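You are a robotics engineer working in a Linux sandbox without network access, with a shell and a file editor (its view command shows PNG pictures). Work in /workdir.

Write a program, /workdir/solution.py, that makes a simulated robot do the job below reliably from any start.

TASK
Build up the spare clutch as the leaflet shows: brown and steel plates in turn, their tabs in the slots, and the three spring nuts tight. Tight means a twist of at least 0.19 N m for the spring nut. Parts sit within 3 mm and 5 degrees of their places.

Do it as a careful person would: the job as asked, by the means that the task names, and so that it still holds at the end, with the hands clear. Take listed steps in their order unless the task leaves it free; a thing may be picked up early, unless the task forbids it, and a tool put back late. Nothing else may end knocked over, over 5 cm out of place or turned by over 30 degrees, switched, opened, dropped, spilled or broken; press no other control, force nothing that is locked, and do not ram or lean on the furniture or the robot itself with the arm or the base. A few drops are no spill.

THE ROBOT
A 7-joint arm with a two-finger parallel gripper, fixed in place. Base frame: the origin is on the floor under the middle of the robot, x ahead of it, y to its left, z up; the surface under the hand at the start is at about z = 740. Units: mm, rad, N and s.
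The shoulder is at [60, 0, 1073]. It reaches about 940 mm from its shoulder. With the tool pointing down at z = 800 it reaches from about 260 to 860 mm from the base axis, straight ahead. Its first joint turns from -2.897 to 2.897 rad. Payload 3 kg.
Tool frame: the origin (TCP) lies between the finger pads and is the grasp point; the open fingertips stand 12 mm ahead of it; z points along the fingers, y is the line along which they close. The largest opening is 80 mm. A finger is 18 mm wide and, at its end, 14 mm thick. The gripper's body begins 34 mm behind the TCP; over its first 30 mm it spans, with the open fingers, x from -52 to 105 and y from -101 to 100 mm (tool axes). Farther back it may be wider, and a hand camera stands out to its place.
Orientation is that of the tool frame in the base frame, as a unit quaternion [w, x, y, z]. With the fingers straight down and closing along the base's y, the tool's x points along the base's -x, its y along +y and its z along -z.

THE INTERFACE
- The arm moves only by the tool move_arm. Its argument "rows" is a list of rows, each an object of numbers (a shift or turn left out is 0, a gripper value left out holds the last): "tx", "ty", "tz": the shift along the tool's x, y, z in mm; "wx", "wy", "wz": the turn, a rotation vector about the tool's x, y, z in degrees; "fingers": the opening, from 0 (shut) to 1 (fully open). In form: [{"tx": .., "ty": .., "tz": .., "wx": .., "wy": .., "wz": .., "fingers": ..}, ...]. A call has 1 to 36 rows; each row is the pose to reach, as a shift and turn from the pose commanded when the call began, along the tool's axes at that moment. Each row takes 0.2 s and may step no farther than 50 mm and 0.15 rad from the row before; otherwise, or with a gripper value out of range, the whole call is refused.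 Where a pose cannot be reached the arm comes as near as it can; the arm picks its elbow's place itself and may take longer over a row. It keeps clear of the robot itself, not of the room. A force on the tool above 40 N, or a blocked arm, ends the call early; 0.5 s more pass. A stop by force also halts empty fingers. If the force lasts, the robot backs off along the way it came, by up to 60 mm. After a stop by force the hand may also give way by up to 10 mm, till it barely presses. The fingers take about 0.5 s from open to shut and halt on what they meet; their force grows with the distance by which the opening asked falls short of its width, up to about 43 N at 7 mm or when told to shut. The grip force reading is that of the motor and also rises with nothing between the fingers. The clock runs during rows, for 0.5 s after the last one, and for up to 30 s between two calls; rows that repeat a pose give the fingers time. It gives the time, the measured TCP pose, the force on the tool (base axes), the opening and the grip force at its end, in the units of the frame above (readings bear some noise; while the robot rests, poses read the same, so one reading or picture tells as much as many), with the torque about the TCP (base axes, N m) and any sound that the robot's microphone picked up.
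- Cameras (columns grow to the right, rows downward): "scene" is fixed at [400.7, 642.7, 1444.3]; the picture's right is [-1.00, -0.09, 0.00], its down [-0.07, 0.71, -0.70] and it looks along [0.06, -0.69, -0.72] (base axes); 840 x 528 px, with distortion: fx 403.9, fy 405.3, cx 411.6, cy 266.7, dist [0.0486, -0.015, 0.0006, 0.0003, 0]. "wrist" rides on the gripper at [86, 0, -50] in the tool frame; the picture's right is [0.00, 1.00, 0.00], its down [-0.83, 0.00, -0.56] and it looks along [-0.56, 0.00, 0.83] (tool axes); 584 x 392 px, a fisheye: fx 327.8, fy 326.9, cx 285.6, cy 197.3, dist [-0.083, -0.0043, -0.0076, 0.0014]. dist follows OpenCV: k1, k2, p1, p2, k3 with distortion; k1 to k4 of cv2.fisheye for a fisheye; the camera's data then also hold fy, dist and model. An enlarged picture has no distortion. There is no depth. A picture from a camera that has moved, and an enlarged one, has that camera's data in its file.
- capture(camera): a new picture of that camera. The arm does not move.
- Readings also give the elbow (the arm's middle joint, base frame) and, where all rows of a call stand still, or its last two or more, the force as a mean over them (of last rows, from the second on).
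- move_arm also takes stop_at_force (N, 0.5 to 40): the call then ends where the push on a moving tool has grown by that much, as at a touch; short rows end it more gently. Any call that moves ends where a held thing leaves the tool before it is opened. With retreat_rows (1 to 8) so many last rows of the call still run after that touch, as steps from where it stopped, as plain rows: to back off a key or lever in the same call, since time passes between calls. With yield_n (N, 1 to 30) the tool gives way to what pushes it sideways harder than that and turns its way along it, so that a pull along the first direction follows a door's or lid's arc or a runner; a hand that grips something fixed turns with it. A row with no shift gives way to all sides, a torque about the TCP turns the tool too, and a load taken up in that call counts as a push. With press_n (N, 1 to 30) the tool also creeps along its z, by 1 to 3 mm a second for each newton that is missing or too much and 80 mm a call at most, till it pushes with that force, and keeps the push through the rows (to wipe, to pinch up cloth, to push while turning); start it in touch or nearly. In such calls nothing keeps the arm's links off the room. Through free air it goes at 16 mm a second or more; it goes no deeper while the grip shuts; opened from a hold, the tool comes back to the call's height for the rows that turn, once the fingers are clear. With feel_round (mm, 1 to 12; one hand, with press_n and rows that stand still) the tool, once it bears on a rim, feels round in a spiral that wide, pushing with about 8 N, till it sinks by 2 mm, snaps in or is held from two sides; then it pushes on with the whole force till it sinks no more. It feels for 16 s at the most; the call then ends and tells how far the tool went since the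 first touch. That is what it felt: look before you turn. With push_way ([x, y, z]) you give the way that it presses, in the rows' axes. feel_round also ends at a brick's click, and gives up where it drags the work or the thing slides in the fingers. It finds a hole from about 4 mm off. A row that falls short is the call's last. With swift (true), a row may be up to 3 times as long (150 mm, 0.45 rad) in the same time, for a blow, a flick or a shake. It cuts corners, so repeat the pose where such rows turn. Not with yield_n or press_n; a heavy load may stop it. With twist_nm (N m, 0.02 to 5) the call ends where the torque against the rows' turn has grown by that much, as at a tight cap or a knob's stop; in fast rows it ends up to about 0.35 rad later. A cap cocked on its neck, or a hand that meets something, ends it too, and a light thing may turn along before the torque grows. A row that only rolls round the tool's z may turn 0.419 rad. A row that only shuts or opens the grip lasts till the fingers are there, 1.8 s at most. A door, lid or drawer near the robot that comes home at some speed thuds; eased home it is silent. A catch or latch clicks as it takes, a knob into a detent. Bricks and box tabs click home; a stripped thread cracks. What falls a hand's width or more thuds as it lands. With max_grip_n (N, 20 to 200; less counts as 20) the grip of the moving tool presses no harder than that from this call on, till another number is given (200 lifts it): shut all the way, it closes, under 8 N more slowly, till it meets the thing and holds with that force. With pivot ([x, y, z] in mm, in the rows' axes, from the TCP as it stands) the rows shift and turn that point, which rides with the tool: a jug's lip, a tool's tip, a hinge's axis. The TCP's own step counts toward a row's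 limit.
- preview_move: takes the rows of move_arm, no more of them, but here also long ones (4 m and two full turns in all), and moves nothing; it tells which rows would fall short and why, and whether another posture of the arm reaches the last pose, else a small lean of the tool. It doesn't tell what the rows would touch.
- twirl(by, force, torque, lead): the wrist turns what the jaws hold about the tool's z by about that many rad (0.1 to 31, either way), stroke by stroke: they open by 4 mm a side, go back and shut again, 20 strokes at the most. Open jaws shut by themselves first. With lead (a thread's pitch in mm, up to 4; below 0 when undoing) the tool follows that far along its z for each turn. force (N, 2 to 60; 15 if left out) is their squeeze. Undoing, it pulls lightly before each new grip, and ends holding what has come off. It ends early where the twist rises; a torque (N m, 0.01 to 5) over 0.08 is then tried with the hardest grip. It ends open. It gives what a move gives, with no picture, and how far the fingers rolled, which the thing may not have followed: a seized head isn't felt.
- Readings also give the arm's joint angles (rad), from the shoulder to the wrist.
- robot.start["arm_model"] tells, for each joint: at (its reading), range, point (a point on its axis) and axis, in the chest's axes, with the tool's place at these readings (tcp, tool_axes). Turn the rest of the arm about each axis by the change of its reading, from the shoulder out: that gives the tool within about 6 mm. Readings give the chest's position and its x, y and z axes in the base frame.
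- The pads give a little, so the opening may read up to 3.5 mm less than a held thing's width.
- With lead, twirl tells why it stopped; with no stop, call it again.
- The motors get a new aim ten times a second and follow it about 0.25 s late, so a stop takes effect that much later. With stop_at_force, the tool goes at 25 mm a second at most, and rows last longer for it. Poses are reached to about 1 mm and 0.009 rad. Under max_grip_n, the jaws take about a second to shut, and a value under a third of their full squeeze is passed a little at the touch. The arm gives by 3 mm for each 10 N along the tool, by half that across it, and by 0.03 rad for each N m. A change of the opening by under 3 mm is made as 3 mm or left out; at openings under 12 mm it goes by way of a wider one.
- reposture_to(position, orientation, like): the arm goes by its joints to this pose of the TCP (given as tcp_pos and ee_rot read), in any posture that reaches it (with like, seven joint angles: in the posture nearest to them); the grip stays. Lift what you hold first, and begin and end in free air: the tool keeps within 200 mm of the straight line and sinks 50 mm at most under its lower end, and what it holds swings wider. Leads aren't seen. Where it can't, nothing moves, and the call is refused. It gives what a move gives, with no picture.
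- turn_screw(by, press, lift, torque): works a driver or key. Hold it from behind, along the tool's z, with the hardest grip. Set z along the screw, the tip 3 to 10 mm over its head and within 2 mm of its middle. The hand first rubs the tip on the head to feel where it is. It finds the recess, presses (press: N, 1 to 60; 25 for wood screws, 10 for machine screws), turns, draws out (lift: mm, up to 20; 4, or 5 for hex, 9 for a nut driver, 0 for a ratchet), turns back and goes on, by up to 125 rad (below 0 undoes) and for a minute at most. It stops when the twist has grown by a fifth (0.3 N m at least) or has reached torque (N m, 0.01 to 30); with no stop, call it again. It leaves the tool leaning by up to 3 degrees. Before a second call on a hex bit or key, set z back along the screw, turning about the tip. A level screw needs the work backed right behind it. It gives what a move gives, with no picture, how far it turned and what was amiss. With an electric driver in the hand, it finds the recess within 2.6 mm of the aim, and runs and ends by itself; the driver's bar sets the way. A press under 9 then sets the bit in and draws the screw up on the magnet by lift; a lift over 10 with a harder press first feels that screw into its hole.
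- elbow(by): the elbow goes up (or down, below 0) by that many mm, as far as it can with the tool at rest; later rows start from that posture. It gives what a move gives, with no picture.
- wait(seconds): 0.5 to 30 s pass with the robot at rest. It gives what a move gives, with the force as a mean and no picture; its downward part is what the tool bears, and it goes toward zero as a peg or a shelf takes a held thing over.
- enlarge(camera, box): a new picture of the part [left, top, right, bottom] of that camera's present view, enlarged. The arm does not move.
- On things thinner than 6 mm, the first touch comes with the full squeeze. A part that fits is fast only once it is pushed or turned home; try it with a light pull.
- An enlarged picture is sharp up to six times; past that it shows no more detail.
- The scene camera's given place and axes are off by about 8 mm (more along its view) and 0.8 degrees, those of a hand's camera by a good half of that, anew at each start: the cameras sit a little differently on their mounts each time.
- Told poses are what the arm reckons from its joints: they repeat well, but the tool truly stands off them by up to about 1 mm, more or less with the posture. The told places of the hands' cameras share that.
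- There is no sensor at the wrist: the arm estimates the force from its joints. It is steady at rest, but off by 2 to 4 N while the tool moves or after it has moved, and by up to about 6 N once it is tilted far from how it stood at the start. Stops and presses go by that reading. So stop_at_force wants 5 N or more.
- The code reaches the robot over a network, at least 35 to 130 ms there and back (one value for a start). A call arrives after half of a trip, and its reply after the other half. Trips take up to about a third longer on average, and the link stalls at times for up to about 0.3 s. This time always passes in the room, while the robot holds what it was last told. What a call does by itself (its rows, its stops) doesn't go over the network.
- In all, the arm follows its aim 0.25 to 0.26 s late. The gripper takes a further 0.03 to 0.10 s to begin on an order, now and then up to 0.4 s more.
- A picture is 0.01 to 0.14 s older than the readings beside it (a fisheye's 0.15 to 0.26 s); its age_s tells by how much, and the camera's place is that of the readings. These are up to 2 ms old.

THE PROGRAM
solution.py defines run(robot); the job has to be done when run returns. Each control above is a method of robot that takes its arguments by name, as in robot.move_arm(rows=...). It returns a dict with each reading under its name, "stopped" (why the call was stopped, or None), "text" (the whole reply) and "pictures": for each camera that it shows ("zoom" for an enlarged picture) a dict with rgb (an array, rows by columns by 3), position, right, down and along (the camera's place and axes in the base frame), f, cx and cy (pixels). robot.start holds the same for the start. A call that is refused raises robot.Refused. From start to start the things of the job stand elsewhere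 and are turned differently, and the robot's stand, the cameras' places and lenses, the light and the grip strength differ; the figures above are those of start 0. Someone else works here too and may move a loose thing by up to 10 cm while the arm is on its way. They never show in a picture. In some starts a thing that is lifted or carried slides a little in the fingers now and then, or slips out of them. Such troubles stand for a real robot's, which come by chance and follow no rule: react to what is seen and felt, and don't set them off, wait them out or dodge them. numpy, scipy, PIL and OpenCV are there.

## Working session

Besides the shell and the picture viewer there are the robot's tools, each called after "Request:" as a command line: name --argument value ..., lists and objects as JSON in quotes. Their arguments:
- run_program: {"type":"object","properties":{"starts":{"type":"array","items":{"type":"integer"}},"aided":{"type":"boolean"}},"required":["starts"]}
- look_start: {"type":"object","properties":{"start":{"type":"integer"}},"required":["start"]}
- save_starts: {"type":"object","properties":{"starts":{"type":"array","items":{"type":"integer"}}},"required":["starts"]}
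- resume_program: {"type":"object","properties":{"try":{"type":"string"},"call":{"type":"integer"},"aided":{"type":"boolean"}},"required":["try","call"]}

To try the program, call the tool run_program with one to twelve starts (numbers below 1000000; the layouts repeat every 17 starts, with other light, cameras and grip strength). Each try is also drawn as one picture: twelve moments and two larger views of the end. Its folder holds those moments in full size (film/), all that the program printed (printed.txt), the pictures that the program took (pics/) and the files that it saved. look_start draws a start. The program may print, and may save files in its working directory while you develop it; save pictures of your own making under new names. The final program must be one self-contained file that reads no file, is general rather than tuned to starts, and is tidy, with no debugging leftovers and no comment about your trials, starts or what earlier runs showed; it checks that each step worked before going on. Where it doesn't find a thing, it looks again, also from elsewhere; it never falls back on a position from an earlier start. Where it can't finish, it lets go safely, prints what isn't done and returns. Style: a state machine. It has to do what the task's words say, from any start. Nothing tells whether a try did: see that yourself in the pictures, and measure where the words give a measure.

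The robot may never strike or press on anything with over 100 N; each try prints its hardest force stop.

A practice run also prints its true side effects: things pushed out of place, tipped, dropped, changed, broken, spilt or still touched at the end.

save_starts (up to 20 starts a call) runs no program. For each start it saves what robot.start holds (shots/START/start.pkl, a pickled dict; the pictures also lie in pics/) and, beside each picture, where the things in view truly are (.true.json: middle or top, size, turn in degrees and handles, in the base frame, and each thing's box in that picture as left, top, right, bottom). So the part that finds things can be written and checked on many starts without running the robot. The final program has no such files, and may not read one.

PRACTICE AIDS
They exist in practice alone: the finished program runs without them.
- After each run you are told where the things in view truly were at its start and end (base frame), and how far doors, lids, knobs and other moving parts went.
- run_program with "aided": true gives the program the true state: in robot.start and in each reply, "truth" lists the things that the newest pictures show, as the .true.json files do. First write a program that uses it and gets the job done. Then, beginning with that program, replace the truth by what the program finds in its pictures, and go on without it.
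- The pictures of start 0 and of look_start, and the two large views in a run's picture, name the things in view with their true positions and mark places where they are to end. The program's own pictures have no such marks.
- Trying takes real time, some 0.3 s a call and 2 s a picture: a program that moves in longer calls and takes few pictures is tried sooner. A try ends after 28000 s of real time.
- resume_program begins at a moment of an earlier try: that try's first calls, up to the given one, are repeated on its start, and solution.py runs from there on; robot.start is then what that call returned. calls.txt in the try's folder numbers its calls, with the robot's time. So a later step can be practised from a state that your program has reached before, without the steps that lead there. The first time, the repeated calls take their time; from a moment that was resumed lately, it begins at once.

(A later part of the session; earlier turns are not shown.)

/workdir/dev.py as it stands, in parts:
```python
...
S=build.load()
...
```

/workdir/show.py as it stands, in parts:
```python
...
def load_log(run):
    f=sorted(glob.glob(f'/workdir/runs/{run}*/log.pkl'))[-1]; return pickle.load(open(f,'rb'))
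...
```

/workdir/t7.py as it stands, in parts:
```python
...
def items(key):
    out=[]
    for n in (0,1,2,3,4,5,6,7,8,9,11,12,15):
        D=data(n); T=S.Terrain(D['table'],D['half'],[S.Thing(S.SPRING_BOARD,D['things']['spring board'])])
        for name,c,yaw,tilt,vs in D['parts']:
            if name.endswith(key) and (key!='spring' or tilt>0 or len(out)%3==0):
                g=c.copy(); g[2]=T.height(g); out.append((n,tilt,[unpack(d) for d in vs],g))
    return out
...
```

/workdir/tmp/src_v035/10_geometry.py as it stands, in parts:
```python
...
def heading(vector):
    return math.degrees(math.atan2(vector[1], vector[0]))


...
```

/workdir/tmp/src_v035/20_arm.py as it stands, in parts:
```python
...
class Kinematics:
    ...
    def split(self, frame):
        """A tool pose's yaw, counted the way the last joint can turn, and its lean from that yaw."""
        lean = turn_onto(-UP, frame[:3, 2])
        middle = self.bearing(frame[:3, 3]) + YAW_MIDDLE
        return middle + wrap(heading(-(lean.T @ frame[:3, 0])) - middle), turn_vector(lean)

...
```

```bash
cd /workdir && cat src/80_hands.py
```

```text
# ----------------------------------------------------------------------------------------------
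# Handling the parts
# ----------------------------------------------------------------------------------------------

HARD_GRIP, SOFT_GRIP = 200, 20
TOUCH = 7.0             # the force that counts as a touch, N


class Lost(Setback):
    """A loose part is not where it was thought to be."""


class BasketLost(Setback):
    """The basket is not where it was thought to be."""


class DriverAskew(Setback):
    """The nut driver does not hang in the fingers as it was thought to."""


def misfit(shape, a, b):
    """How far apart two poses of a shape are, in mm and in degrees, turns that don't matter left out."""
    angle = angle_between(a[:3, 2], b[:3, 2])
    if shape in RINGS or shape is COVER:
        angle = max(angle, abs(wrap(heading((inverse(a) @ b)[:3, 0]), GRIP_SYMMETRY[shape])))
    return np.linalg.norm(a[:3, 3] - b[:3, 3]), angle


def inspect(bench, part):
    """Looks closely at a loose part from two sides, and gives it with the pose at which it lies."""
    shape, terrain, frame = part.shape, bench.terrain(part), part.frame
    radius, distance, slant = (26, 150, 28) if is_small(shape) else (135, 260, 15) if shape is DRIVER else (78, 200, 20)
    for _ in range(3):
        aim, views = frame[:3, 3], []
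        ground = np.r_[aim[:2], min(aim[2], terrain.height(aim + polar(LOOKS[shape].radii[0], 45)))]
        for _ in range(2):
            views.append(bench.look(aim, radius, distance, slant, avoid=[view.eye for view in views], target=part))
        frame, quality = identify(shape, views, ground, 14, terrain.buries, frame)
        debug('inspect', views, [(shape, frame)], quality, terrain.buries)  # DEV
        if quality < LEAST_QUALITY:
            break
        if math.dist(frame[:3, 3], aim) < 9:
            return Thing(shape, frame)
    raise Lost("the %s is not where it was" % shape.name)


def squared(hold):
    """A part's pose in the tool's frame, once the pads have centred it and set its axis square."""
    axis = hold[:3, 2]
    endwise = abs(axis[1]) > 0.7
    rotation = turn_onto(axis, unit(axis * (not endwise, endwise, not endwise))) @ hold[:3, :3]
    return pose(hold[:3, 3] * (1, endwise, 1), rotation)


def pick(bench, part, grip, tool):
    """Takes the part, after a last look from just above it."""
    arm, shape, terrain = bench.arm, part.shape, bench.terrain(part)
    bench.travel(raised(tool, 35), grip.opening)
    view = bench.eye.zoom(part.position, shape.radius + 12)
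    frame, quality = refine(shape, [view], part.frame, (1, 1, 0.5, 1, 1, 1), cover=terrain.buries)
    debug('pregrasp', [view], [(shape, frame)], quality, terrain.buries)  # DEV
    if quality < 0.8 * LEAST_QUALITY or misfit(shape, frame, part.frame)[0] > 3:
        raise Lost("the %s has moved" % shape.name)
    tool = shifted(tool, frame[:3, 3] - part.position)
    part_frame = pose(frame[:3, 3], part.frame[:3, :3])
    arm.go(raised(tool, 22))
    flush = shape in RINGS and apply(grip.tool, FINGERTIP * UP)[2] > 0
    arm.feel(raised(tool, -3.0 * flush), TOUCH)
    if arm.position[2] > tool[2, 3] + (4.5 if shape in (COVER, DRIVER) else 2.5):
        raise Lost("the fingers met something on their way to the %s" % shape.name)
    arm.fingers(0, max_grip_n=SOFT_GRIP if shape is SPRING else HARD_GRIP)
    print('   grip', shape.name, 'gap', arm.gap, 'of', grip.width, 'slant', round(grip.slant), 'tilt', round(angle_between(tool[:3, 2], -UP)), 'short', round(arm.position[2] - tool[2, 3], 1))  # DEV
    if not -3.5 < arm.gap - grip.width < 2.0:
        arm.fingers(grip.opening)
        raise Lost("the fingers missed the %s" % shape.name)
    bench.loose.remove(part)
    hold = inverse(arm.pose) @ part_frame
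    bench.held, bench.held_width = Thing(shape, squared(hold) if is_small(shape) else hold), grip.width
    lift_off(bench, 30)
    if not holds(bench):
        raise Setback("the %s did not come with the fingers" % shape.name)


def lift_off(bench, height):
    bench.arm.go(raised(bench.arm.pose, height), stride=15.0)


def holds(bench):
    return bench.held is not None and bench.arm.gap > bench.held_width - 4.0


def sight_held(bench):
    """Measures how the part lies in the fingers. Gives the picture."""
    arm, shape = bench.arm, bench.held.shape
    if not holds(bench):
        raise Setback("the %s slipped out of the fingers" % shape.name)
    expected, axes, cover = arm.pose @ bench.held.frame, arm.pose[:3, :3], within([bench.basket])
    view = bench.eye.zoom(expected[:3, 3], shape.radius + 14)
    if len(visible_edges(shape, expected, view, cover)[0]) < 0.6 * len(visible_edges(shape, expected, view)[0]):
        return view
    # The pads keep a small part square, and a spring's outline does not tell how it has swung between them.
    slack = (2, 1, 2, 0.1, 0.1, 0.1) if shape is SPRING else (2, 1, 2, 1, 6, 1) if is_small(shape) else (2, 1, 2, 3, 6, 3)
    frame, quality = refine(shape, [view], expected, slack, cover=cover, axes=axes)
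    if quality < 0.65:
        pad = arm.pose @ pose(6 * UP)
        frames = [pad @ pose((0, 0, slide), turn(y=swing)) @ inverse(pad) @ expected for slide in (0, -4, 4, 8)
                  for swing in ((0,) if shape is SPRING else (0, -8, 8, -16, 16, -26, 26, -38, 38))]
        for _, guess in search(shape, view, frames, 12, 0.4 if is_small(shape) else 0.8, 6):
            guess, merit = refine(shape, [view], guess, slack, cover=cover, axes=axes)
            aside = axes[:, 1] @ (guess - expected)[:3, 3]
            if merit > quality + 0.05 and abs(aside) < (2.0 if is_small(shape) else 15.0):
                frame, quality = guess, merit
    debug('held', [view], [(shape, frame)], quality, cover)  # DEV
    print('      moved in hand', np.round(axes.T @ (frame - expected)[:3, 3], 2), np.round(axes.T @ turn_vector(frame @ inverse(expected)), 1), 'gap', arm.gap)  # DEV
    if quality < LEAST_QUALITY:
        raise Setback("the %s is not to be made out in the fingers" % shape.name)
    # One picture tells a small part's distance poorly: unless it has slid, what was known of that stands.
    ray, shift = unit(expected[:3, 3] - view.eye), (frame - expected)[:3, 3]
    if is_small(shape) and np.linalg.norm(np.cross(ray, shift)) < 0.7 and abs(ray @ shift) < 2.0:
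        frame = shifted(frame, -(ray @ shift) * ray)
    bench.held = Thing(shape, inverse(arm.pose) @ frame)
    return view


def sight_basket(bench, view=None, *hiding):
    """Measures where the basket stands, as seen from where the hand is now. Gives the picture."""
    view = view or bench.eye.zoom(apply(bench.basket.frame, 18 * UP), 66)
    held = [Thing(bench.held.shape, view.tool @ bench.held.frame)] if bench.held else []
    cover = within(bench.fitted + held + list(hiding))
    known = raised(bench.basket.frame, bench.table.height + BASKET_FLOOR - bench.basket.position[2])
    fits = [refine(BASKET, [view], frame, (2, 2, 1, 0.1, 0.1, 1), spreads, cover)
            for frame, spreads in ((bench.basket.frame, (0.7, 0.5, 0.3, 0.2)), (known, (1.5, 1.0, 0.7, 0.5, 0.3, 0.2)))]
    if max(quality for _, quality in fits) < 0.58:
        frames = [known @ pose(rotation=turn(z=yaw)) for yaw in range(-12, 13, 3)]
        fits.append(locate(BASKET, [view], frames, 20, 1.0, (3, 3, 1, 0.1, 0.1, 2), 3, cover))
    frame, quality = max(fits, key=lambda fit: fit[1] - 0.015 * min(3.0, math.dist(fit[0][:3, 3], bench.basket.position)))
    debug('basket', [view], [(BASKET, frame)], quality, cover)  # DEV
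    if quality < (0.4 if held and held[0].shape is COVER else 0.5):
        raise BasketLost("the basket is not where it was")
    bench.put_basket(pose(frame[:3, 3], turn(z=heading(frame[:, 0]))))
    return view


def let_go(bench):
    """Opens the fingers and draws them straight up."""
    bench.arm.fingers(bench.arm.gap + RELEASE + 1)
    bench.held = None
    lift_off(bench, 45)


def bring_to_seat(bench, step):
    """Puts the held part on its seat. Tells whether that can be done as it lies in the fingers."""
    arm, shape = bench.arm, step.shape
    entry = bench.terrain().lift(apply(bench.basket.frame @ step.frame, shape.skin), 4) + 2.5
    hover = STUD_TOP + (25 if shape in (SPRING, NUT) else 6) - step.skin()[:, 2].min()
    for attempt in range(7):
        _, plan = plan_seating(bench, step, bench.held.frame, bench.held_width, arm.pose if attempt else None)
        if plan is None:
            return False
        tool, drop = plan
        ready = raised(tool, max(entry, drop))
        off = np.linalg.norm(apply(ready, bench.held.position) - apply(arm.pose, bench.held.position))
        askew = np.linalg.norm(turn_vector(ready @ inverse(arm.pose)))
        print('      to seat: off %.2f askew %.2f drop %.1f entry %.1f' % (off, askew, drop, entry))  # DEV
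        if attempt == 0 or askew > 8:
            bench.travel(raised(tool, hover))
            view = sight_held(bench)
            sight_basket(bench, None if is_small(shape) else view)
        elif off < 1.0 and askew < (3.0 if is_small(shape) else 1.0):
            break
        else:
            arm.go(ready, stride=8.0)
            sight_held(bench)
    else:
        raise Setback("the %s does not stay still in the fingers" % shape.name)
    arm.go(ready, stride=8.0)
    if entry > drop:
        arm.feel(raised(tool, drop - 1.0), TOUCH)
        short = arm.position[2] - raised(tool, drop)[2, 3]
        print('      seated short by %.1f' % short, arm.force, arm.reply['stopped'] is not None)  # DEV
        # A spring that is well over its stud finds the rest of the way by itself.
        if short > (20.0 if shape is SPRING else 2.5):
            raise Setback("the %s caught on its way to its seat" % shape.name)
    let_go(bench)
    return True


def check_seated(bench, step):
    """Looks into the basket. Gives the part as it lies at its seat, or None if it doesn't."""
    shape, seat = step.shape, bench.basket.frame @ step.frame
    bench.travel(bench.viewpoint(seat[:3, 3], 170, 20, heading(-bench.arm.pose[:3, 0])))
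    view = sight_basket(bench, None, Thing(shape, seat))
    seat = bench.basket.frame @ step.frame
    if is_small(shape):
        view = bench.eye.zoom(seat[:3, 3], 24)
    cover = within([bench.basket] + bench.fitted[6:])
    frames = [seat @ pose(rotation=turn(z=spin)) for spin in (range(0, 60, 6) if shape is NUT else (0,))]
    frame = pose(seat[:3, 3], search(shape, view, frames, 2, 0.4)[0][1][:3, :3])
    frame, quality = best_fit(shape, [view], [refine(shape, [view], frame, (1, 1, 1, 2, 2, 2), cover=cover)], cover)
    debug('check', [view], [(shape, frame)], quality, cover)  # DEV
    print('      check off %.2f askew %.2f' % misfit(shape, seat, frame), (inverse(seat) @ frame)[:3, 3].round(2))  # DEV
    return as_fitted(bench, step, frame) if quality > LEAST_QUALITY else None


def as_fitted(bench, step, frame):
    """The step's part, if at this pose it lies in its seat; else None."""
    seat = bench.basket.frame @ step.frame
    off, askew = misfit(step.shape, seat, frame)
    return Thing(step.shape, frame if step.shape is NUT else seat) if off < 2.8 and askew < 5 else None


def rummage(bench, shape, phantoms):
    """Looks from three sides for a part that has fallen on the basket. Gives it, or None."""
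    radius, distance = (85, 190) if is_small(shape) else (140, 260)
    views = []
    for _ in range(3):
        views.append(bench.look(bench.basket.position + 10 * UP, radius, distance, 18, avoid=[view.eye for view in views]))
    return find_in_basket(shape, views, [bench.basket] + bench.fitted, bench.terrain(), phantoms)


def park(bench):
    """Lays the held part on a free spot. Gives it as it is expected to lie there."""
    arm = bench.arm
    bench.travel(raised(plan_parking(bench), 30))
    with contextlib.suppress(Setback):
        sight_held(bench)
    if not holds(bench):
        raise Setback("the %s slipped out of the fingers" % bench.held.shape.name)
    tool = plan_parking(bench)
    bench.travel(raised(tool, 12))
    arm.feel(raised(tool, 0.5), TOUCH)
    part = Thing(bench.held.shape, arm.pose @ bench.held.frame)
    bench.loose.append(part)
    let_go(bench)
    return part


def nudge(bench, part, first, last):
    """Pushes the part along with the shut fingers. Gives it as it is expected to lie then."""
    arm = bench.arm
    bench.travel(raised(first, 25), 0.0)
    if not arm.feel(first, TOUCH) or arm.position[2] < first[2, 3] + 2.5:
        arm.feel(last, TOUCH)
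    push = (arm.position - first[:3, 3]) * (1, 1, 0)
    lift_off(bench, 40)
    return Thing(part.shape, shifted(part.frame, push))
```

```bash
cd /workdir && cat src/95_dev.py show.py mk.py; tail -25 runs/036_start35/calls.txt | cut -c1-260 | head -12; grep -n -A60 "^\[121\] inspect\|^\[122\] inspect" runs/036_start49/printed.txt | cut -c1-200 | head -90
```

```text
import pickle, time, os
np.set_printoptions(precision=2, suppress=True, linewidth=200)
VERBOSE = False
RESUME = None
INJECT = None
LOG = dict(views=[], states=[], fits=[], calls=[])
_view_of = Eye.view_of
def view_of(self, picture):
    v = _view_of(self, picture); v.number = len(LOG['views'])
    LOG['views'].append(dict(lens=v.lens, camera=v.camera, tool=v.tool, gap=v.gap, cast=v.cast, call=Dev.calls, truth=Dev.truth,
                             jpg=cv2.imencode('.jpg', np.asarray(picture['rgb'])[..., ::-1], [cv2.IMWRITE_JPEG_QUALITY, 97, cv2.IMWRITE_JPEG_SAMPLING_FACTOR, cv2.IMWRITE_JPEG_SAMPLING_FACTOR_444])[1]))
    return v
Eye.view_of = view_of
class Dev:
    calls = 0; truth = None; now = 0
    def __init__(s, robot):
        s._r = robot; s.start = robot.start; s.Refused = robot.Refused
        if RESUME: s.start = dict(RESUME['start'], pictures={'wrist': dict(rgb=np.zeros((2, 2, 3)), position=(0, 0, 0), right=(1, 0, 0), down=(0, 1, 0), along=(0, 0, 1))})
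    def __getattr__(s, n):
        f = getattr(s._r, n)
        def g(**kw):
            r = f(**kw); Dev.calls += 1; Dev.now = r.get('time', Dev.now)
            if r.get('pictures'): Dev.truth = r.get('truth')
            LOG['calls'].append((n, kw, {k: v for k, v in r.items() if k not in ('pictures',)}))
            for l in r['text'].split('\n'):
                if any(w in l for w in ('sound', 'heard', 'thud', 'click', 'crack', 'left the tool', 'fell short')): print('   !!', Dev.calls, n, l[:200])
            return r
        return g
    def save(s):
        LOG['start'] = {k: v for k, v in s.start.items() if k != 'pictures'}
        pickle.dump(LOG, open('log.pkl', 'wb'))
TRUE_NAME = {'pusher': 'pusher', 'spring': 'red', 'nut': 'spring nut', 'pressure plate': 'pressure', 'brown plate': 'brown', 'steel plate': 'steel', 'basket': 'basket', 'nut driver': 'driver', 'socket': 'none'}
def debug(tag, views, items, quality, cover=None):
    shape, frame = items[0]; text = ''
    truth = LOG['views'][views[-1].number]['truth']
    if truth:
        mid = apply(frame, sum(shape.bounds) / 2 if shape is not BASKET else (0, 0, 1))
        c = [t for t in truth if TRUE_NAME[shape.name] in t['name'] and 'board' not in t['name']]
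        if c:
            t = min(c, key=lambda t: np.linalg.norm(mid - t['centre'])); text = 'err %s tilt %s yaw %s' % ((mid - t['centre']).round(1), t['tilt'], t['yaw'])
    LOG['fits'].append((tag, [v.number for v in views], shape.name, frame, quality, [visible_edges(shape, frame, v, cover)[0].astype(np.float32) for v in views]))
    print('    #%d %s %s v%d q %.2f %s tilt %.1f yaw %.1f %s' % (len(LOG['fits']) - 1, tag, shape.name, views[-1].number, quality, frame[:3, 3].round(1), tilt_of(frame), heading(frame[:, 0]), text))
def trace(job, state):
    b = job.bench; pack = lambda t: None if t is None else (t.shape.name, t.frame)
    LOG['states'].append(dict(state=state.__name__, call=Dev.calls, views=len(LOG['views']), mount=b.eye.mount, cast=b.eye.cast, lens=b.eye.lens, size=b.eye.size, table=b.table and (b.table.frame, b.table.half),
        fixed=[pack(t) for t in (b.basket, b.leaflet, b.plate_board, b.spring_board)], loose=[pack(t) for t in b.loose], fitted=[pack(t) for t in b.fitted], held=pack(b.held), held_width=b.held_width, part=pack(job.part), tight=job.tight, snug=job.snug, home=job.home, reply={k: v for k, v in b.arm.reply.items() if k != 'pictures'}))
    if state.__name__ != 'choose': print('[%d] %s step %d call %d t %.0f cpu %.0f' % (len(LOG['states']) - 1, state.__name__, len(b.fitted), Dev.calls, Dev.now, time.process_time()))
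def inject(job, state):
    if INJECT: INJECT(job, state)
def resume(job, state):
    if RESUME is None: return state
    st, b = RESUME['state'], job.bench
    shapes = {x.name: x for x in list(LOOKS) + [BASKET, LEAFLET, PLATE_BOARD, SPRING_BOARD]}; un = lambda t: t and Thing(shapes[t[0]], t[1] @ pose(rotation=turn(y=-87.6)) if t[0] == 'nut driver' and abs(t[1][2, 2]) > 0.99 and 'snug' not in st else t[1])
    b.eye.mount, b.eye.cast, b.eye.lens, b.eye.size = st['mount'], st['cast'], st['lens'], st['size']
    b.table = Table(*st['table']); b.basket, b.leaflet, b.plate_board, b.spring_board = map(un, st['fixed'])
    b.loose, b.fitted, b.held, b.held_width = list(map(un, st['loose'])), list(map(un, st['fitted'])), un(st['held']), st['held_width']
    b.basket = Thing(BASKET, pose(b.basket.position, turn(z=heading(b.basket.frame[:, 0]))))
    job.part = st['part'] and next((t for t in b.loose if np.allclose(t.frame, st['part'][1])), un(st['part'])); job.snug, job.tight, job.home = (st['snug'], st['tight'], st['home']) if 'snug' in st else (st['tight'], 0, None)
    Dev.calls = st['call']; b.arm.wait()
    return getattr(job, RESUME.get('to') or st['state'])
# python3 show.py RUN COLS SIZE fit#... | vN ; draws logged fits
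from dev import *
import sys
def load_log(run):
    f=sorted(glob.glob(f'/workdir/runs/{run}*/log.pkl'))[-1]; return pickle.load(open(f,'rb'))
def view(L,i):
    d=L['views'][i]; v=S.View(dict(d['lens'],rgb=cv2.imdecode(d['jpg'],1)[...,::-1]),d['camera'],d['tool'],d['gap'],d['cast']); v.number=i; return v
SHAPES={x.name:x for x in list(S.LOOKS)+[S.BASKET,S.LEAFLET,S.PLATE_BOARD,S.SPRING_BOARD]}
def bench_at(L,k):
    st=L['states'][k]; b=S.Bench.__new__(S.Bench); un=lambda t: t and S.Thing(SHAPES[t[0]],t[1])
    b.arm=S.Arm.__new__(S.Arm); b.arm.kinematics=S.Kinematics(L['start']); b.arm.read(st['reply'])
    b.reaches,b.bearing=b.arm.kinematics.reaches,b.arm.kinematics.bearing
    b.eye=S.Eye.__new__(S.Eye); b.eye.arm=b.arm; b.eye.mount,b.eye.cast,b.eye.lens,b.eye.size=st['mount'],st['cast'],st['lens'],st['size']
    b.table=S.Table(*st['table']); b.basket,b.leaflet,b.plate_board,b.spring_board=map(un,st['fixed'])
    b.loose,b.fitted,b.held,b.held_width=list(map(un,st['loose'])),list(map(un,st['fitted'])),un(st['held']),st['held_width']
    part=st['part'] and next((t for t in b.loose if np.allclose(t.frame,st['part'][1])),un(st['part']))
    return b,part
def label(im,t): cv2.putText(im,t,(5,int(im.shape[0]*.06)),0,im.shape[0]/700,(0,255,255),max(1,im.shape[0]//350)); return im
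if __name__=='__main__':
    L=load_log(sys.argv[1]); ims=[]
    for a in sys.argv[4:]:
        if a[0]=='v':
            r=[int(x) for x in a[1:].split('-')]
            ims+=[label(bgr(view(L,i)),'v%d'%i) for i in range(r[0],r[-1]+1)]; continue
        tag,nums,name,frame,q,pts=L['fits'][int(a)]
        for i,P in zip(nums,pts):
            v=view(L,i); im=bgr(v)
            for p in v.project(P): cv2.circle(im,(int(p[0]*8),int(p[1]*8)),9,(0,255,255),-1,cv2.LINE_AA,3)
            ims.append(label(im,'#%s %s v%d q%.2f'%(a,tag,i,q)))
    mont(ims,'tmp/m.png',int(sys.argv[2]),int(sys.argv[3]),gain=False)
# python3 mk.py [RUN STATE [to]] [+extra.py] : dev build, resuming at a logged state
import sys,pickle,base64,glob,build
a=[x for x in sys.argv[1:] if x[0]!='+']; src=build.source()
if a:
    d=sorted(glob.glob(f'runs/{a[0]}*'))[-1]; L=pickle.load(open(d+'/log.pkl','rb')); st=L['states'][int(a[1])]
    src+='import base64\nRESUME = pickle.loads(base64.b64decode(%r))\n'%base64.b64encode(pickle.dumps(dict(state=st,start=L['start'],to=a[2] if len(a)>2 else None))).decode()
    print('resume',d.split('/')[-1],'call',st['call'],st['state'])
for x in sys.argv[1:]:
    if x[0]=='+': src+='\n'+open(x[1:]).read()
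open('solution.py','w').write(src); compile(src,'solution.py','exec'); print(src.count('\n'),'lines')
690 1526.1 s move_arm
691 1527.9 s move_arm
692 1534.7 s move_arm
693 1537.4 s move_arm
694 1540.8 s move_arm
695 1541.9 s wait
696 1542.9 s move_arm
697 1543.9 s wait
698 1544.9 s move_arm
699 1546.0 s wait
700 1546.9 s move_arm
701 1548.0 s wait
346:[122] inspect step 13 call 595 t 1374 cpu 172
347-    #127 inspect nut driver v156 q 0.68 [632.7 142.  761.7] tilt 88.0 yaw 36.7 err [-0.3  1.  -2.3] tilt 0 yaw -51.0
348-[123] plan_driver step 13 call 599 t 1385 cpu 179
349-[124] pick_driver step 13 call 599 t 1385 cpu 179
350-    #128 pregrasp nut driver v157 q 0.79 [632.8 142.2 761.6] tilt 87.6 yaw 36.4 err [-0.2  1.2 -2.4] tilt 0 yaw -51.0
351-   grip nut driver gap 33.2 of 32.8 slant 41 tilt 47 short 0.8
352-[125] right_driver step 13 call 605 t 1402 cpu 179
353-Setback: the nut driver did not come to stand.
354-[126] recover step 13 call 607 t 1413 cpu 179
355-[127] lay_driver step 13 call 609 t 1417 cpu 179
356-      laid 0 46 short [-0.2 -0.5  0.6] [0.3 0.7 0.5] False
357-[128] inspect step 13 call 613 t 1434 cpu 179
358-    #129 inspect nut driver v159 q 0.66 [627.  151.8 760.8] tilt 88.1 yaw 35.8 err [ 0.   0.8 -3.2] tilt 0 yaw -52.0
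359-[129] plan_driver step 13 call 617 t 1445 cpu 185
360-[130] pick_driver step 13 call 617 t 1445 cpu 185
361-    #130 pregrasp nut driver v160 q 0.80 [626.9 152.3 760.9] tilt 88.1 yaw 35.7 err [-0.1  1.3 -3.1] tilt 0 yaw -52.0
362-   grip nut driver gap 32.9 of 32.8 slant 41 tilt 47 short -0.1
363-[131] right_driver step 13 call 623 t 1463 cpu 186
364-Setback: the nut driver did not come to stand.
365-[132] recover step 13 call 625 t 1474 cpu 186
366-[133] lay_driver step 13 call 627 t 1478 cpu 186
367-   !! 628 move_arm stopped in row 16: the held thing left the tool; the commanded pose is now the measured one
368-Setback: the arm stopped on its way: stopped in row 16: the held thing left the tool; the commanded pose is now the measured one.
369-[134] recover step 13 call 628 t 1482 cpu 186
370-[135] search step 13 call 630 t 1484 cpu 186
371-   stock nut (620,243,761/87)
372-[136] search step 13 call 638 t 1498 cpu 196
373-[138] inspect step 13 call 638 t 1498 cpu 196
374-    #131 inspect nut driver v166 q 0.68 [620.4 243.8 762.3] tilt 87.2 yaw 28.0 err [-2.6  0.8 -2.7] tilt 38 yaw -59.0
375-[139] plan_driver step 13 call 642 t 1517 cpu 203
376-[140] pick_driver step 13 call 642 t 1517 cpu 203
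377-    #132 pregrasp nut driver v167 q 0.75 [620.3 244.4 762.5] tilt 87.6 yaw 28.3 err [-2.7  1.4 -2.5] tilt 38 yaw -59.0
378-   grip nut driver gap 32.9 of 32.8 slant 57 tilt 31 short -0.4
379-[141] right_driver step 13 call 648 t 1535 cpu 203
380-Setback: the arm stopped on its way: stopped in row 23: the force on the tool passed its limit at 44 N (the readings are from after the stop); the commanded pose is now the measured one.
381-[142] recover step 13 call 649 t 1540 cpu 203
382-[143] lay_driver step 13 call 651 t 1544 cpu 203
383-      laid 0 30 short [-0.1 -0.1  3.9] [-1.7 -0.1  9.7] False
384-[144] inspect step 13 call 655 t 1560 cpu 203
385-    #133 inspect nut driver v169 q 0.63 [630.1 152.6 760.1] tilt 88.5 yaw 37.5 err [-1.9 -0.4 -1.9] tilt 79 yaw -49.0
386-[145] plan_driver step 13 call 659 t 1572 cpu 209
387-[146] pick_driver step 13 call 659 t 1572 cpu 210
388-    #134 pregrasp nut driver v170 q 0.76 [629.6 153.2 759.7] tilt 88.5 yaw 38.0 err [-2.4  0.2 -2.3] tilt 79 yaw -49.0
389-   grip nut driver gap 29.0 of 32.8 slant 57 tilt 31 short 0.6
390-Setback: the fingers missed the nut driver.
391-[147] recover step 13 call 665 t 1589 cpu 210
392-[148] search step 13 call 667 t 1593 cpu 210
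393-   stock nut (630,152,759/86)
394-[149] search step 13 call 675 t 1608 cpu 230
395-[151] inspect step 13 call 675 t 1608 cpu 230
396-    #135 inspect nut driver v176 q 0.58 [630.2 152.3 761.1] tilt 87.7 yaw 36.4 err [-2.8 -0.7 -0.9] tilt 79 yaw -49.0
397-[152] plan_driver step 13 call 679 t 1635 cpu 236
398-[153] pick_driver step 13 call 679 t 1635 cpu 236
399-    #136 pregrasp nut driver v177 q 0.73 [629.9 153.1 760.8] tilt 87.8 yaw 36.4 err [-3.1  0.1 -1.2] tilt 79 yaw -49.0
400-   grip nut driver gap 29.4 of 32.8 slant 41 tilt 47 short 0.6
401-[154] right_driver step 13 call 685 t 1654 cpu 236
402-      righted [-0.06  0.63  0.43] [548.75 250.86 748.76] [548.7 250.5 946.3]
403-[155] tighten step 13 call 689 t 1670 cpu 237
404-    #137 socket socket v178 q 0.39 [551.8 467.2 863.8] tilt 0.1 yaw 11.8 
405-Setback: the nut driver's socket is not to be made out.
406-[156] recover step 13 call 691 t 1677 cpu 237
```

View /workdir/runs/036_start49/film.png

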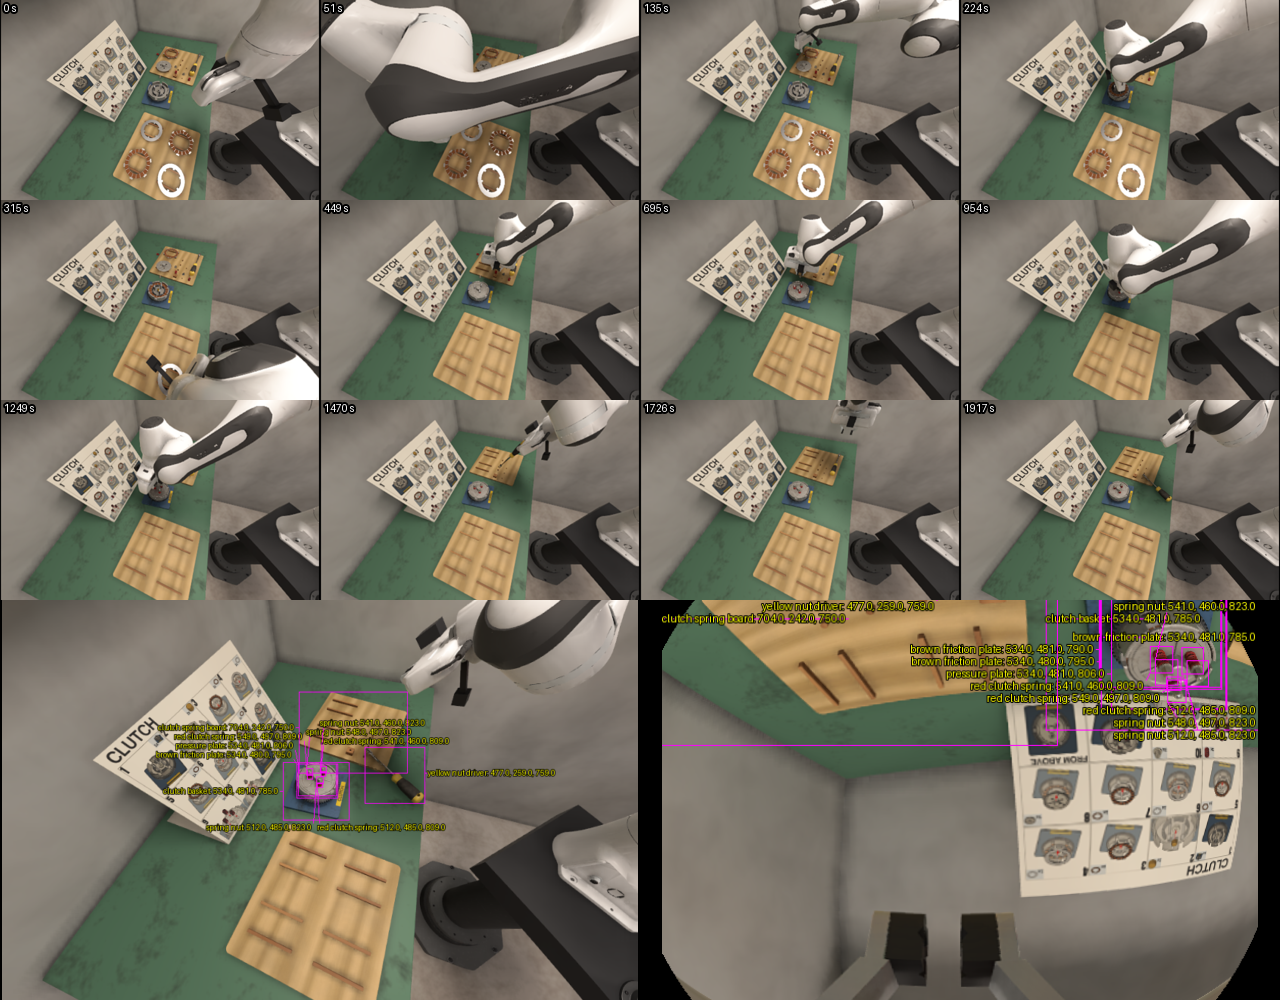

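```bash
cd /workdir && cat > t23.py <<'E'
from show import *
import sys
L=load_log(sys.argv[1]); a,b=int(sys.argv[2]),int(sys.argv[3])
off=L['states'][0]['call']
for i,(n,kw,r) in enumerate(L['calls']):
    c=i+1+off
    if a<=c<=b and 'tcp_pos' in r:
        w,x,y,z=r['ee_rot']; R=S.Rotation.from_quat([x,y,z,w]).as_matrix()
        extra=[l for l in r['text'].split('\n') if 'reach' in l or 'stopp' in l or 'sound' in l or 'short' in l]
        print(c,n,len(kw.get('rows',[])),{k:v for k,v in kw.items() if k!='rows'},np.round(r['tcp_pos'],1),'z',R[:,2].round(2),'yaw %.0f'%S.heading(-R[:,0]),'F',r['force'],'T',r['torque'],'gap',r['finger_gap'],r['grasp_force'],'J',np.round(r['joint angles'],2),extra if len(sys.argv)>4 else '')
E
python3 t23.py 036_start35 690 698 x | cut -c1-700; python3 t23.py 036_start43 594 599 x | cut -c1-700;  python3 t23.py 036_start49 602 609 x | cut -c1-400; python3 t23.py 036_start49 646 651 x | cut -c1-400; python3 - <<'E'
from show import *
L=load_log('036_start35'); print(L['start']['arm_model']['range'])
E
```

```text
690 move_arm 3 {'max_grip_n': 200} [518.1 189.2 766.4] z [ 0.45 -0.56 -0.69] yaw 127 F [1.9, -2.3, -0.7] T [0.47, -0.16, -0.02] gap 32.8 42.3 J [ 1.7   1.03 -0.97  2.39  0.05  0.27 -1.33] []
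691 move_arm 6 {} [517.8 189.1 796.4] z [ 0.46 -0.56 -0.69] yaw 127 F [2.3, -0.3, -3.2] T [0.27, -0.13, -0.27] gap 32.8 42.0 J [ 1.75  0.97 -1.03  2.42  0.02  0.3  -1.35] []
692 move_arm 31 {} [584.9 145.4 971.3] z [ 0.63  0.18 -0.75] yaw 16 F [-0.1, -2.3, -2.5] T [0.2, -0.15, 0.23] gap 32.4 40.7 J [ 2.47 -0.18 -2.03  2.56  0.81 -0.32 -0.76] []
693 move_arm 16 {'stop_at_force': 7.0} [584.4 146.3 956.4] z [ 0.63  0.18 -0.75] yaw 16 F [2.0, -1.1, 0.3] T [0.08, -0.08, 0.12] gap 32.4 40.4 J [ 2.56 -0.22 -2.13  2.57  0.72 -0.37 -0.7 ] ["stopped in row 11: the force on the tool changed by as much as was asked; the commanded pose now lies on the row's line, as far along as the tool got"]
694 move_arm 21 {} [583.6 147.2 955.9] z [ 0.39  0.11 -0.91] yaw 15 F [2.4, -0.8, 8.0] T [0.54, -0.27, 0.09] gap 31.5 36.5 J [ 2.85 -0.41 -2.4   1.91  2.55 -0.56 -2.61] ['out of reach, approached as far as the arm can: row 11 (row 11: joint 1, 6 at its end (1 is at the shoulder); short by 2.0 mm and 0.07 rad)']
695 wait 0 {'seconds': 0.5} [583.6 147.2 955.9] z [ 0.39  0.11 -0.91] yaw 15 F [2.4, -0.9, 8.7] T [0.52, -0.24, 0.09] gap 31.5 37.3 J [ 2.85 -0.41 -2.4   1.91  2.55 -0.56 -2.61] []
696 move_arm 11 {} [582.  144.6 963. ] z [ 0.39  0.12 -0.91] yaw 15 F [1.1, -1.8, -2.4] T [0.2, 0.04, 0.1] gap 31.5 36.5 J [ 2.85 -0.39 -2.41  1.91  2.61 -0.57 -2.67] ['out of reach, approached as far as the arm can: row 2 (row 2: joint 1, 6 at its end (1 is at the shoulder); short by 8.0 mm and 0.017 rad)']
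697 wait 0 {'seconds': 0.5} [582.1 144.6 963.3] z [ 0.39  0.12 -0.91] yaw 16 F [1.1, -1.9, -2.6] T [0.22, 0.03, 0.09] gap 31.5 36.5 J [ 2.85 -0.39 -2.41  1.91  2.61 -0.57 -2.67] []
698 move_arm 10 {} [580.7 144.  975.8] z [ 0.4   0.12 -0.91] yaw 15 F [-0.1, -2.4, -1.7] T [0.37, -0.16, 0.06] gap 31.5 36.6 J [ 2.85 -0.36 -2.43  1.9   2.67 -0.57 -2.73] ['out of reach, approached as far as the arm can: row 2 (row 2: joint 1, 6 at its end (1 is at the shoulder); short by 9.0 mm and 0.017 rad)']
594 move_arm 6 {} [536.8 179.7 794.1] z [ 0.5  -0.53 -0.69] yaw 133 F [1.1, -1.1, -4.4] T [-0.07, 0.17, 0.03] gap 32.9 34.5 J [ 1.68  0.97 -1.03  2.42 -0.13  0.2  -1.32] []
595 move_arm 31 {} [585.3 141.7 970.4] z [ 0.63  0.16 -0.76] yaw 15 F [1.6, -2.1, 0.0] T [0.13, 0.36, 0.12] gap 32.9 33.9 J [ 2.61 -0.14 -2.18  2.57  0.74 -0.3  -0.67] []
596 move_arm 16 {'stop_at_force': 7.0} [585.2 141.6 956.1] z [ 0.63  0.16 -0.76] yaw 15 F [-0.7, -1.2, 0.7] T [0.1, 0.02, 0.04] gap 32.9 34.0 J [ 2.63 -0.2  -2.2   2.57  0.74 -0.35 -0.69] ["stopped in row 11: the force on the tool changed by as much as was asked; the commanded pose now lies on the row's line, as far along as the tool got"]
597 move_arm 21 {} [583.5 142.3 955.3] z [ 0.38  0.11 -0.92] yaw 15 F [0.2, -0.7, 9.8] T [0.21, 0.1, 0.06] gap 32.9 34.3 J [ 2.85 -0.42 -2.4   1.9   2.57 -0.57 -2.63] ['out of reach, approached as far as the arm can: row 11 (row 11: joint 1, 6 at its end (1 is at the shoulder); short by 2.0 mm and 0.07 rad)']
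598 wait 0 {'seconds': 0.5} [583.4 142.4 955.3] z [ 0.38  0.11 -0.92] yaw 15 F [0.3, -0.8, 10.0] T [0.21, 0.12, 0.07] gap 32.9 33.7 J [ 2.85 -0.42 -2.4   1.9   2.57 -0.58 -2.63] []
599 move_arm 11 {} [582.5 139.8 962.2] z [ 0.39  0.11 -0.92] yaw 15 F [0.1, -0.7, -0.8] T [0.06, 0.08, 0.0] gap 32.9 33.6 J [ 2.85 -0.39 -2.43  1.91  2.62 -0.56 -2.68] ['out of reach, approached as far as the arm can: row 2 (row 2: joint 1, 6 at its end (1 is at the shoulder); short by 8.0 mm and 0.017 rad)']
602 move_arm 5 {} [575.8 214.6 786.5] z [ 0.47 -0.57 -0.68] yaw 128 F [0.2, 0.5, 0.3] T [0.0, 0.25, -0.05] gap 46.5 0.0 J [ 1.57  1.01 -0.96  2.2  -0.11  0.37 -1.29] []
603 move_arm 13 {'stop_at_force': 7.0} [575.5 214.6 765.7] z [ 0.46 -0.57 -0.68] yaw 127 F [1.4, -0.2, -0.3] T [0.02, 0.23, 0.03] gap 46.5 0.0 J [ 1.54  1.05 -0.93  2.17 -0.1   0.36 -1.26] []
604 move_arm 3 {'max_grip_n': 200} [575.5 214.6 765.6] z [ 0.46 -0.57 -0.68] yaw 127 F [1.3, -0.2, -0.3] T [0.02, 0.23, 0.03] gap 33.2 21.1 J [ 1.54  1.05 -0.93  2.17 -0.1   0.36 -1.26] []
605 move_arm 6 {} [574.9 214.1 795.5] z [ 0.46 -0.57 -0.68] yaw 127 F [0.8, -0.1, -2.4] T [0.02, 0.16, -0.14] gap 33.2 21.0 J [ 1.58  1.   -0.98  2.21 -0.1   0.39 -1.3 ] []
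606 move_arm 30 {} [549.5 250.6 971.2] z [ 0.58  0.3  -0.76] yaw 27 F [-0.7, 0.4, -1.5] T [0.03, 0.2, 0.05] gap 32.5 21.3 J [ 2.88 -0.13 -2.28  2.57  0.6  -0.27 -0.55] []
607 move_arm 16 {'stop_at_force': 7.0} [548.9 250.5 944.9] z [ 0.58  0.3  -0.76] yaw 27 F [-0.2, 0.8, -0.7] T [-0.16, 0.26, 0.01] gap 32.5 20.3 J [ 2.84 -0.26 -2.21  2.54  0.73 -0.38 -0.72] []
608 wait 0 {'seconds': 0.5} [548.9 250.6 945. ] z [ 0.58  0.3  -0.76] yaw 27 F [-0.1, 0.8, -0.6] T [-0.17, 0.26, 0.01] gap 32.5 20.8 J [ 2.84 -0.26 -2.21  2.54  0.73 -0.38 -0.72] []
609 move_arm 12 {} [ 548.4  251.3 1054.9] z [ 0.58  0.3  -0.76] yaw 27 F [0.5, 0.9, -1.6] T [-0.13, 0.21, -0.05] gap 32.5 20.9 J [ 2.49  0.31 -1.9   2.46  1.18  0.18 -0.91] []
646 move_arm 14 {'stop_at_force': 7.0} [574.  325.2 769.1] z [ 0.35 -0.38 -0.86] yaw 114 F [-0.5, 0.6, 1.4] T [0.21, 0.05, -0.12] gap 46.9 0.0 J [ 1.61  1.11 -0.94  1.95  0.56  0.56 -1.56] []
647 move_arm 3 {'max_grip_n': 200} [573.9 325.2 769.1] z [ 0.35 -0.38 -0.86] yaw 114 F [-0.6, 0.5, 1.4] T [0.2, 0.03, -0.08] gap 32.9 20.9 J [ 1.61  1.11 -0.94  1.95  0.56  0.56 -1.56] []
648 move_arm 6 {} [573.6 326.  799.1] z [ 0.35 -0.38 -0.86] yaw 114 F [0.0, 0.2, -2.3] T [-0.06, 0.26, -0.02] gap 32.9 20.9 J [ 1.64  1.06 -0.98  1.98  0.52  0.59 -1.56] []
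649 move_arm 26 {} [506.6 335.4 990.9] z [ 0.32  0.77 -0.56] yaw 67 F [-1.2, -0.2, 0.0] T [-0.16, -0.15, 0.08] gap 31.5 18.5 J [ 1.54  0.03 -0.93  2.4   1.92  0.51 -2.27] ['stopped in row 23: the force on the tool passed its limit at 44 N (the readings are from after the stop); the commanded pose is now the measured one']
650 wait 0 {'seconds': 0.5} [506.7 335.3 991.1] z [ 0.32  0.77 -0.56] yaw 66 F [-1.5, -0.1, -0.2] T [-0.19, -0.16, 0.04] gap 31.5 17.6 J [ 1.54  0.03 -0.93  2.4   1.92  0.51 -2.27] []
651 move_arm 9 {} [ 506.7  334.4 1056.6] z [ 0.32  0.77 -0.56] yaw 66 F [-1.1, 1.5, -2.0] T [-0.08, -0.08, -0.18] gap 31.5 18.5 J [ 1.52 -0.18 -0.86  2.4   1.64  0.33 -2.04] []
[[-2.86234, 2.86234], [-1.72788, 1.72788], [-2.86234, 2.86234], [0.10472, 3.03687], [-2.86234, 2.86234], [-0.57596, 3.12414], [-3.64774, 2.07694]]
```

```bash
cd /workdir && grep -ln "turn_screw" tmp/*.py src/* ; grep -l "turn_screw" runs/*/calls.txt; for f in $(grep -l "turn_screw" runs/*/calls.txt); do d=$(dirname $f); echo "== $d"; grep -i -A1 "turn_screw\|turned\|amiss\|recess" $d/printed.txt | cut -c1-330 | head -8; done; python3 - <<'E'
from show import *
import glob,collections
for r in sorted(glob.glob('runs/036*')):
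    L=load_log(r.split('/')[-1]); st=L['states']; out=collections.defaultdict(lambda:[0,9,9,0])
    for i,(n,kw,rep) in enumerate(L['calls']):
        if 'joint angles' not in rep: continue
        s=[x for x in st if x['call']<=i][-1]['state']; J=rep['joint angles']; o=out['drv' if 'driver' in s or s in('tighten',) else 'rest' if i<max([x['call'] for x in st if x['state']=='screw']) else 'x']
        o[0]=max(o[0],abs(J[2])); o[1]=min(o[1],J[1]); o[2]=min(o[2],J[5]); o[3]=max(o[3],abs(J[0]))
    print(r[-7:],{k:np.round(v,2).tolist() for k,v in out.items()})
E
python3 show.py 036_start49 3 420 137 141 144 >/dev/null; cp tmp/m.png tmp/m1.png
```

```text
tmp/x_drv3.py
runs/029_start27/calls.txt
runs/030_start27/calls.txt
== runs/029_start27
T 0.4 took 30.200000000000045 ['time: 1368.7', 'tcp_pos: [512.2, 328.0, 1024.8]', 'ee_rot: [-0.003, 0.698, 0.716, -0.005]', 'force: [2.1, 0.9, -2.1]', 'torque: [0.03, 0.4, -0.1]', 'finger_gap: 32.8', 'grasp_force: 23.9', 'turned: 1.361', 'stopped: the bit has slid off the head'] [-3.  -4.9 -7.1]
after v5 gap 32.8 F [ 0.32  0.91 -2.49] [-0.03, 0.2, -0.04] [ 512.5  328.  1049.3] centre in tool [-0.7 -0.5 88.3] alpha -0.5 tilt 92 yaw -102.0
--
T 0.6 took 30.299999999999955 ['time: 1412.0', 'tcp_pos: [538.9, 301.8, 1015.2]', 'ee_rot: [-0.014, 0.712, 0.702, -0.007]', 'force: [0.0, 0.5, -2.2]', 'torque: [0.06, 0.07, -0.11]', 'finger_gap: 32.8', 'grasp_force: 23.5', 'turned: 1.169', 'stopped: the bit has slid off the head'] [ -4.1  -2.8 -15.7]
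after v10 gap 32.8 F [ 0.18  0.77 -2.73] [-0.07, 0.08, -0.04] [ 539.   301.6 1039.8] centre in tool [-2.5 -0.3 88.8] alpha -1.6 tilt 93 yaw -123.0
--
T 0.3 took 35.799999999999955 ['time: 1461.0', 'tcp_pos: [547.7, 355.9, 1020.9]', 'ee_rot: [-0.014, 0.52, 0.854, 0.024]', 'force: [0.6, 1.1, -1.6]', 'torque: [0.07, 0.05, -0.04]', 'finger_gap: 32.8', 'grasp_force: 22.5', 'turned: 0.628', 'stopped: the bit has left its recess'] [-5.2 16.7 -9.1]
after v15 gap 32.8 F [ 0.17  0.36 -2.04] [0.09, 0.09, -0.12] [ 547.4  356.9 1046.3] centre in tool [-9.2  1.  87. ] alpha -6.0 tilt 96 yaw -41.0
== runs/030_start27
T 0.4 took 62.700000000000045 ['time: 1406.5', 'tcp_pos: [515.7, 329.5, 1025.3]', 'ee_rot: [-0.015, -0.464, 0.885, -0.019]', 'force: [-1.0, 0.2, -1.2]', 'mean force: [0.98, 1.32, 1.39]', 'torque: [0.04, 0.05, 0.01]', 'finger_gap: 32.8', 'grasp_force: 24.3', 'turned: 0.0', 'stopped: the bit has found no recess'] [-6.8  1.6 -9.2]
after v7 gap 32.8 F [ 1.27  1.68 -1.85] [-0.22, 0.21, -0.07] [ 515.5  329.6 1049.6] centre in tool [ 0.3  2.1 88.7] alpha 0.2 tilt 89 yaw -131.0
--
T 0.6 took 27.199999999999818 ['time: 1442.6', 'tcp_pos: [538.3, 299.6, 1033.7]', 'ee_rot: [-0.046, 0.499, 0.865, -0.003]', 'force: [1.8, 2.0, -2.5]', 'torque: [-0.11, 0.36, 0.0]', 'finger_gap: 32.8', 'grasp_force: 23.2', 'turned: 1.972'] [-15.3  -1.5  -0.2]
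after v13 gap 32.8 F [ 0.59  0.89 -2.76] [0.14, 0.13, -0.12] [ 538.4  299.8 1058.9] centre in tool [ 0.1  1.1 88.2] alpha 0.0 tilt 88 yaw 157.0
--
T 0.3 took 20.299999999999955 ['time: 1475.0', 'tcp_pos: [557.6, 339.0, 1022.4]', 'ee_rot: [0.012, 0.777, -0.629, 0.013]', 'force: [0.7, 1.5, -3.3]', 'torque: [-0.11, 0.01, 0.01]', 'finger_gap: 32.8', 'grasp_force: 23.1', 'turned: 0.07', 'stopped: the twist has grown'] [ -5.8   2.1 -10.3]
after v19 gap 32.8 F [ 0.88  0.65 -3.24] [-0.05, 0.22, 0.1] [ 557.4  339.1 1046.7] centre in tool [-0.4  1.8 87.7] alpha -0.2 tilt 90 yaw -157.0
start34 {'rest': [1.5, -0.46, 0.06, 1.47], 'x': [2.2, 0.13, 0.58, 1.91], 'drv': [2.2, -0.03, -0.15, 2.18]}
start35 {'rest': [1.14, -0.07, -0.19, 1.96], 'x': [2.48, -0.41, -0.58, 2.87], 'drv': [2.4, -0.41, -0.56, 2.85]}
start36 {'rest': [0.81, -0.25, 0.18, 1.52], 'x': [0.78, 0.34, 0.78, 0.98], 'drv': [1.05, 0.16, -0.36, 1.28]}
start42 {'rest': [0.91, -0.08, -0.26, 1.4], 'x': [0.95, 0.11, 0.67, 0.92], 'drv': [1.17, 0.18, -0.3, 1.1]}
start43 {'rest': [1.07, -0.22, 0.01, 1.86], 'x': [2.5, -0.42, -0.58, 2.88], 'drv': [2.4, -0.42, -0.57, 2.85]}
start47 {'rest': [0.77, -0.32, -0.22, 1.62], 'x': [0.78, 0.1, 0.79, 1.23], 'drv': [0.98, 0.11, -0.29, 1.56]}
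start49 {'rest': [0.99, -0.16, -0.02, 1.71], 'x': [2.21, -0.26, -0.38, 2.84], 'drv': [2.28, -0.26, -0.38, 2.88]}
start50 {'rest': [0.88, -0.47, 0.44, 0.9], 'x': [0.77, 0.3, 0.81, 0.57], 'drv': [0.98, 0.3, -0.19, 0.58]}
```

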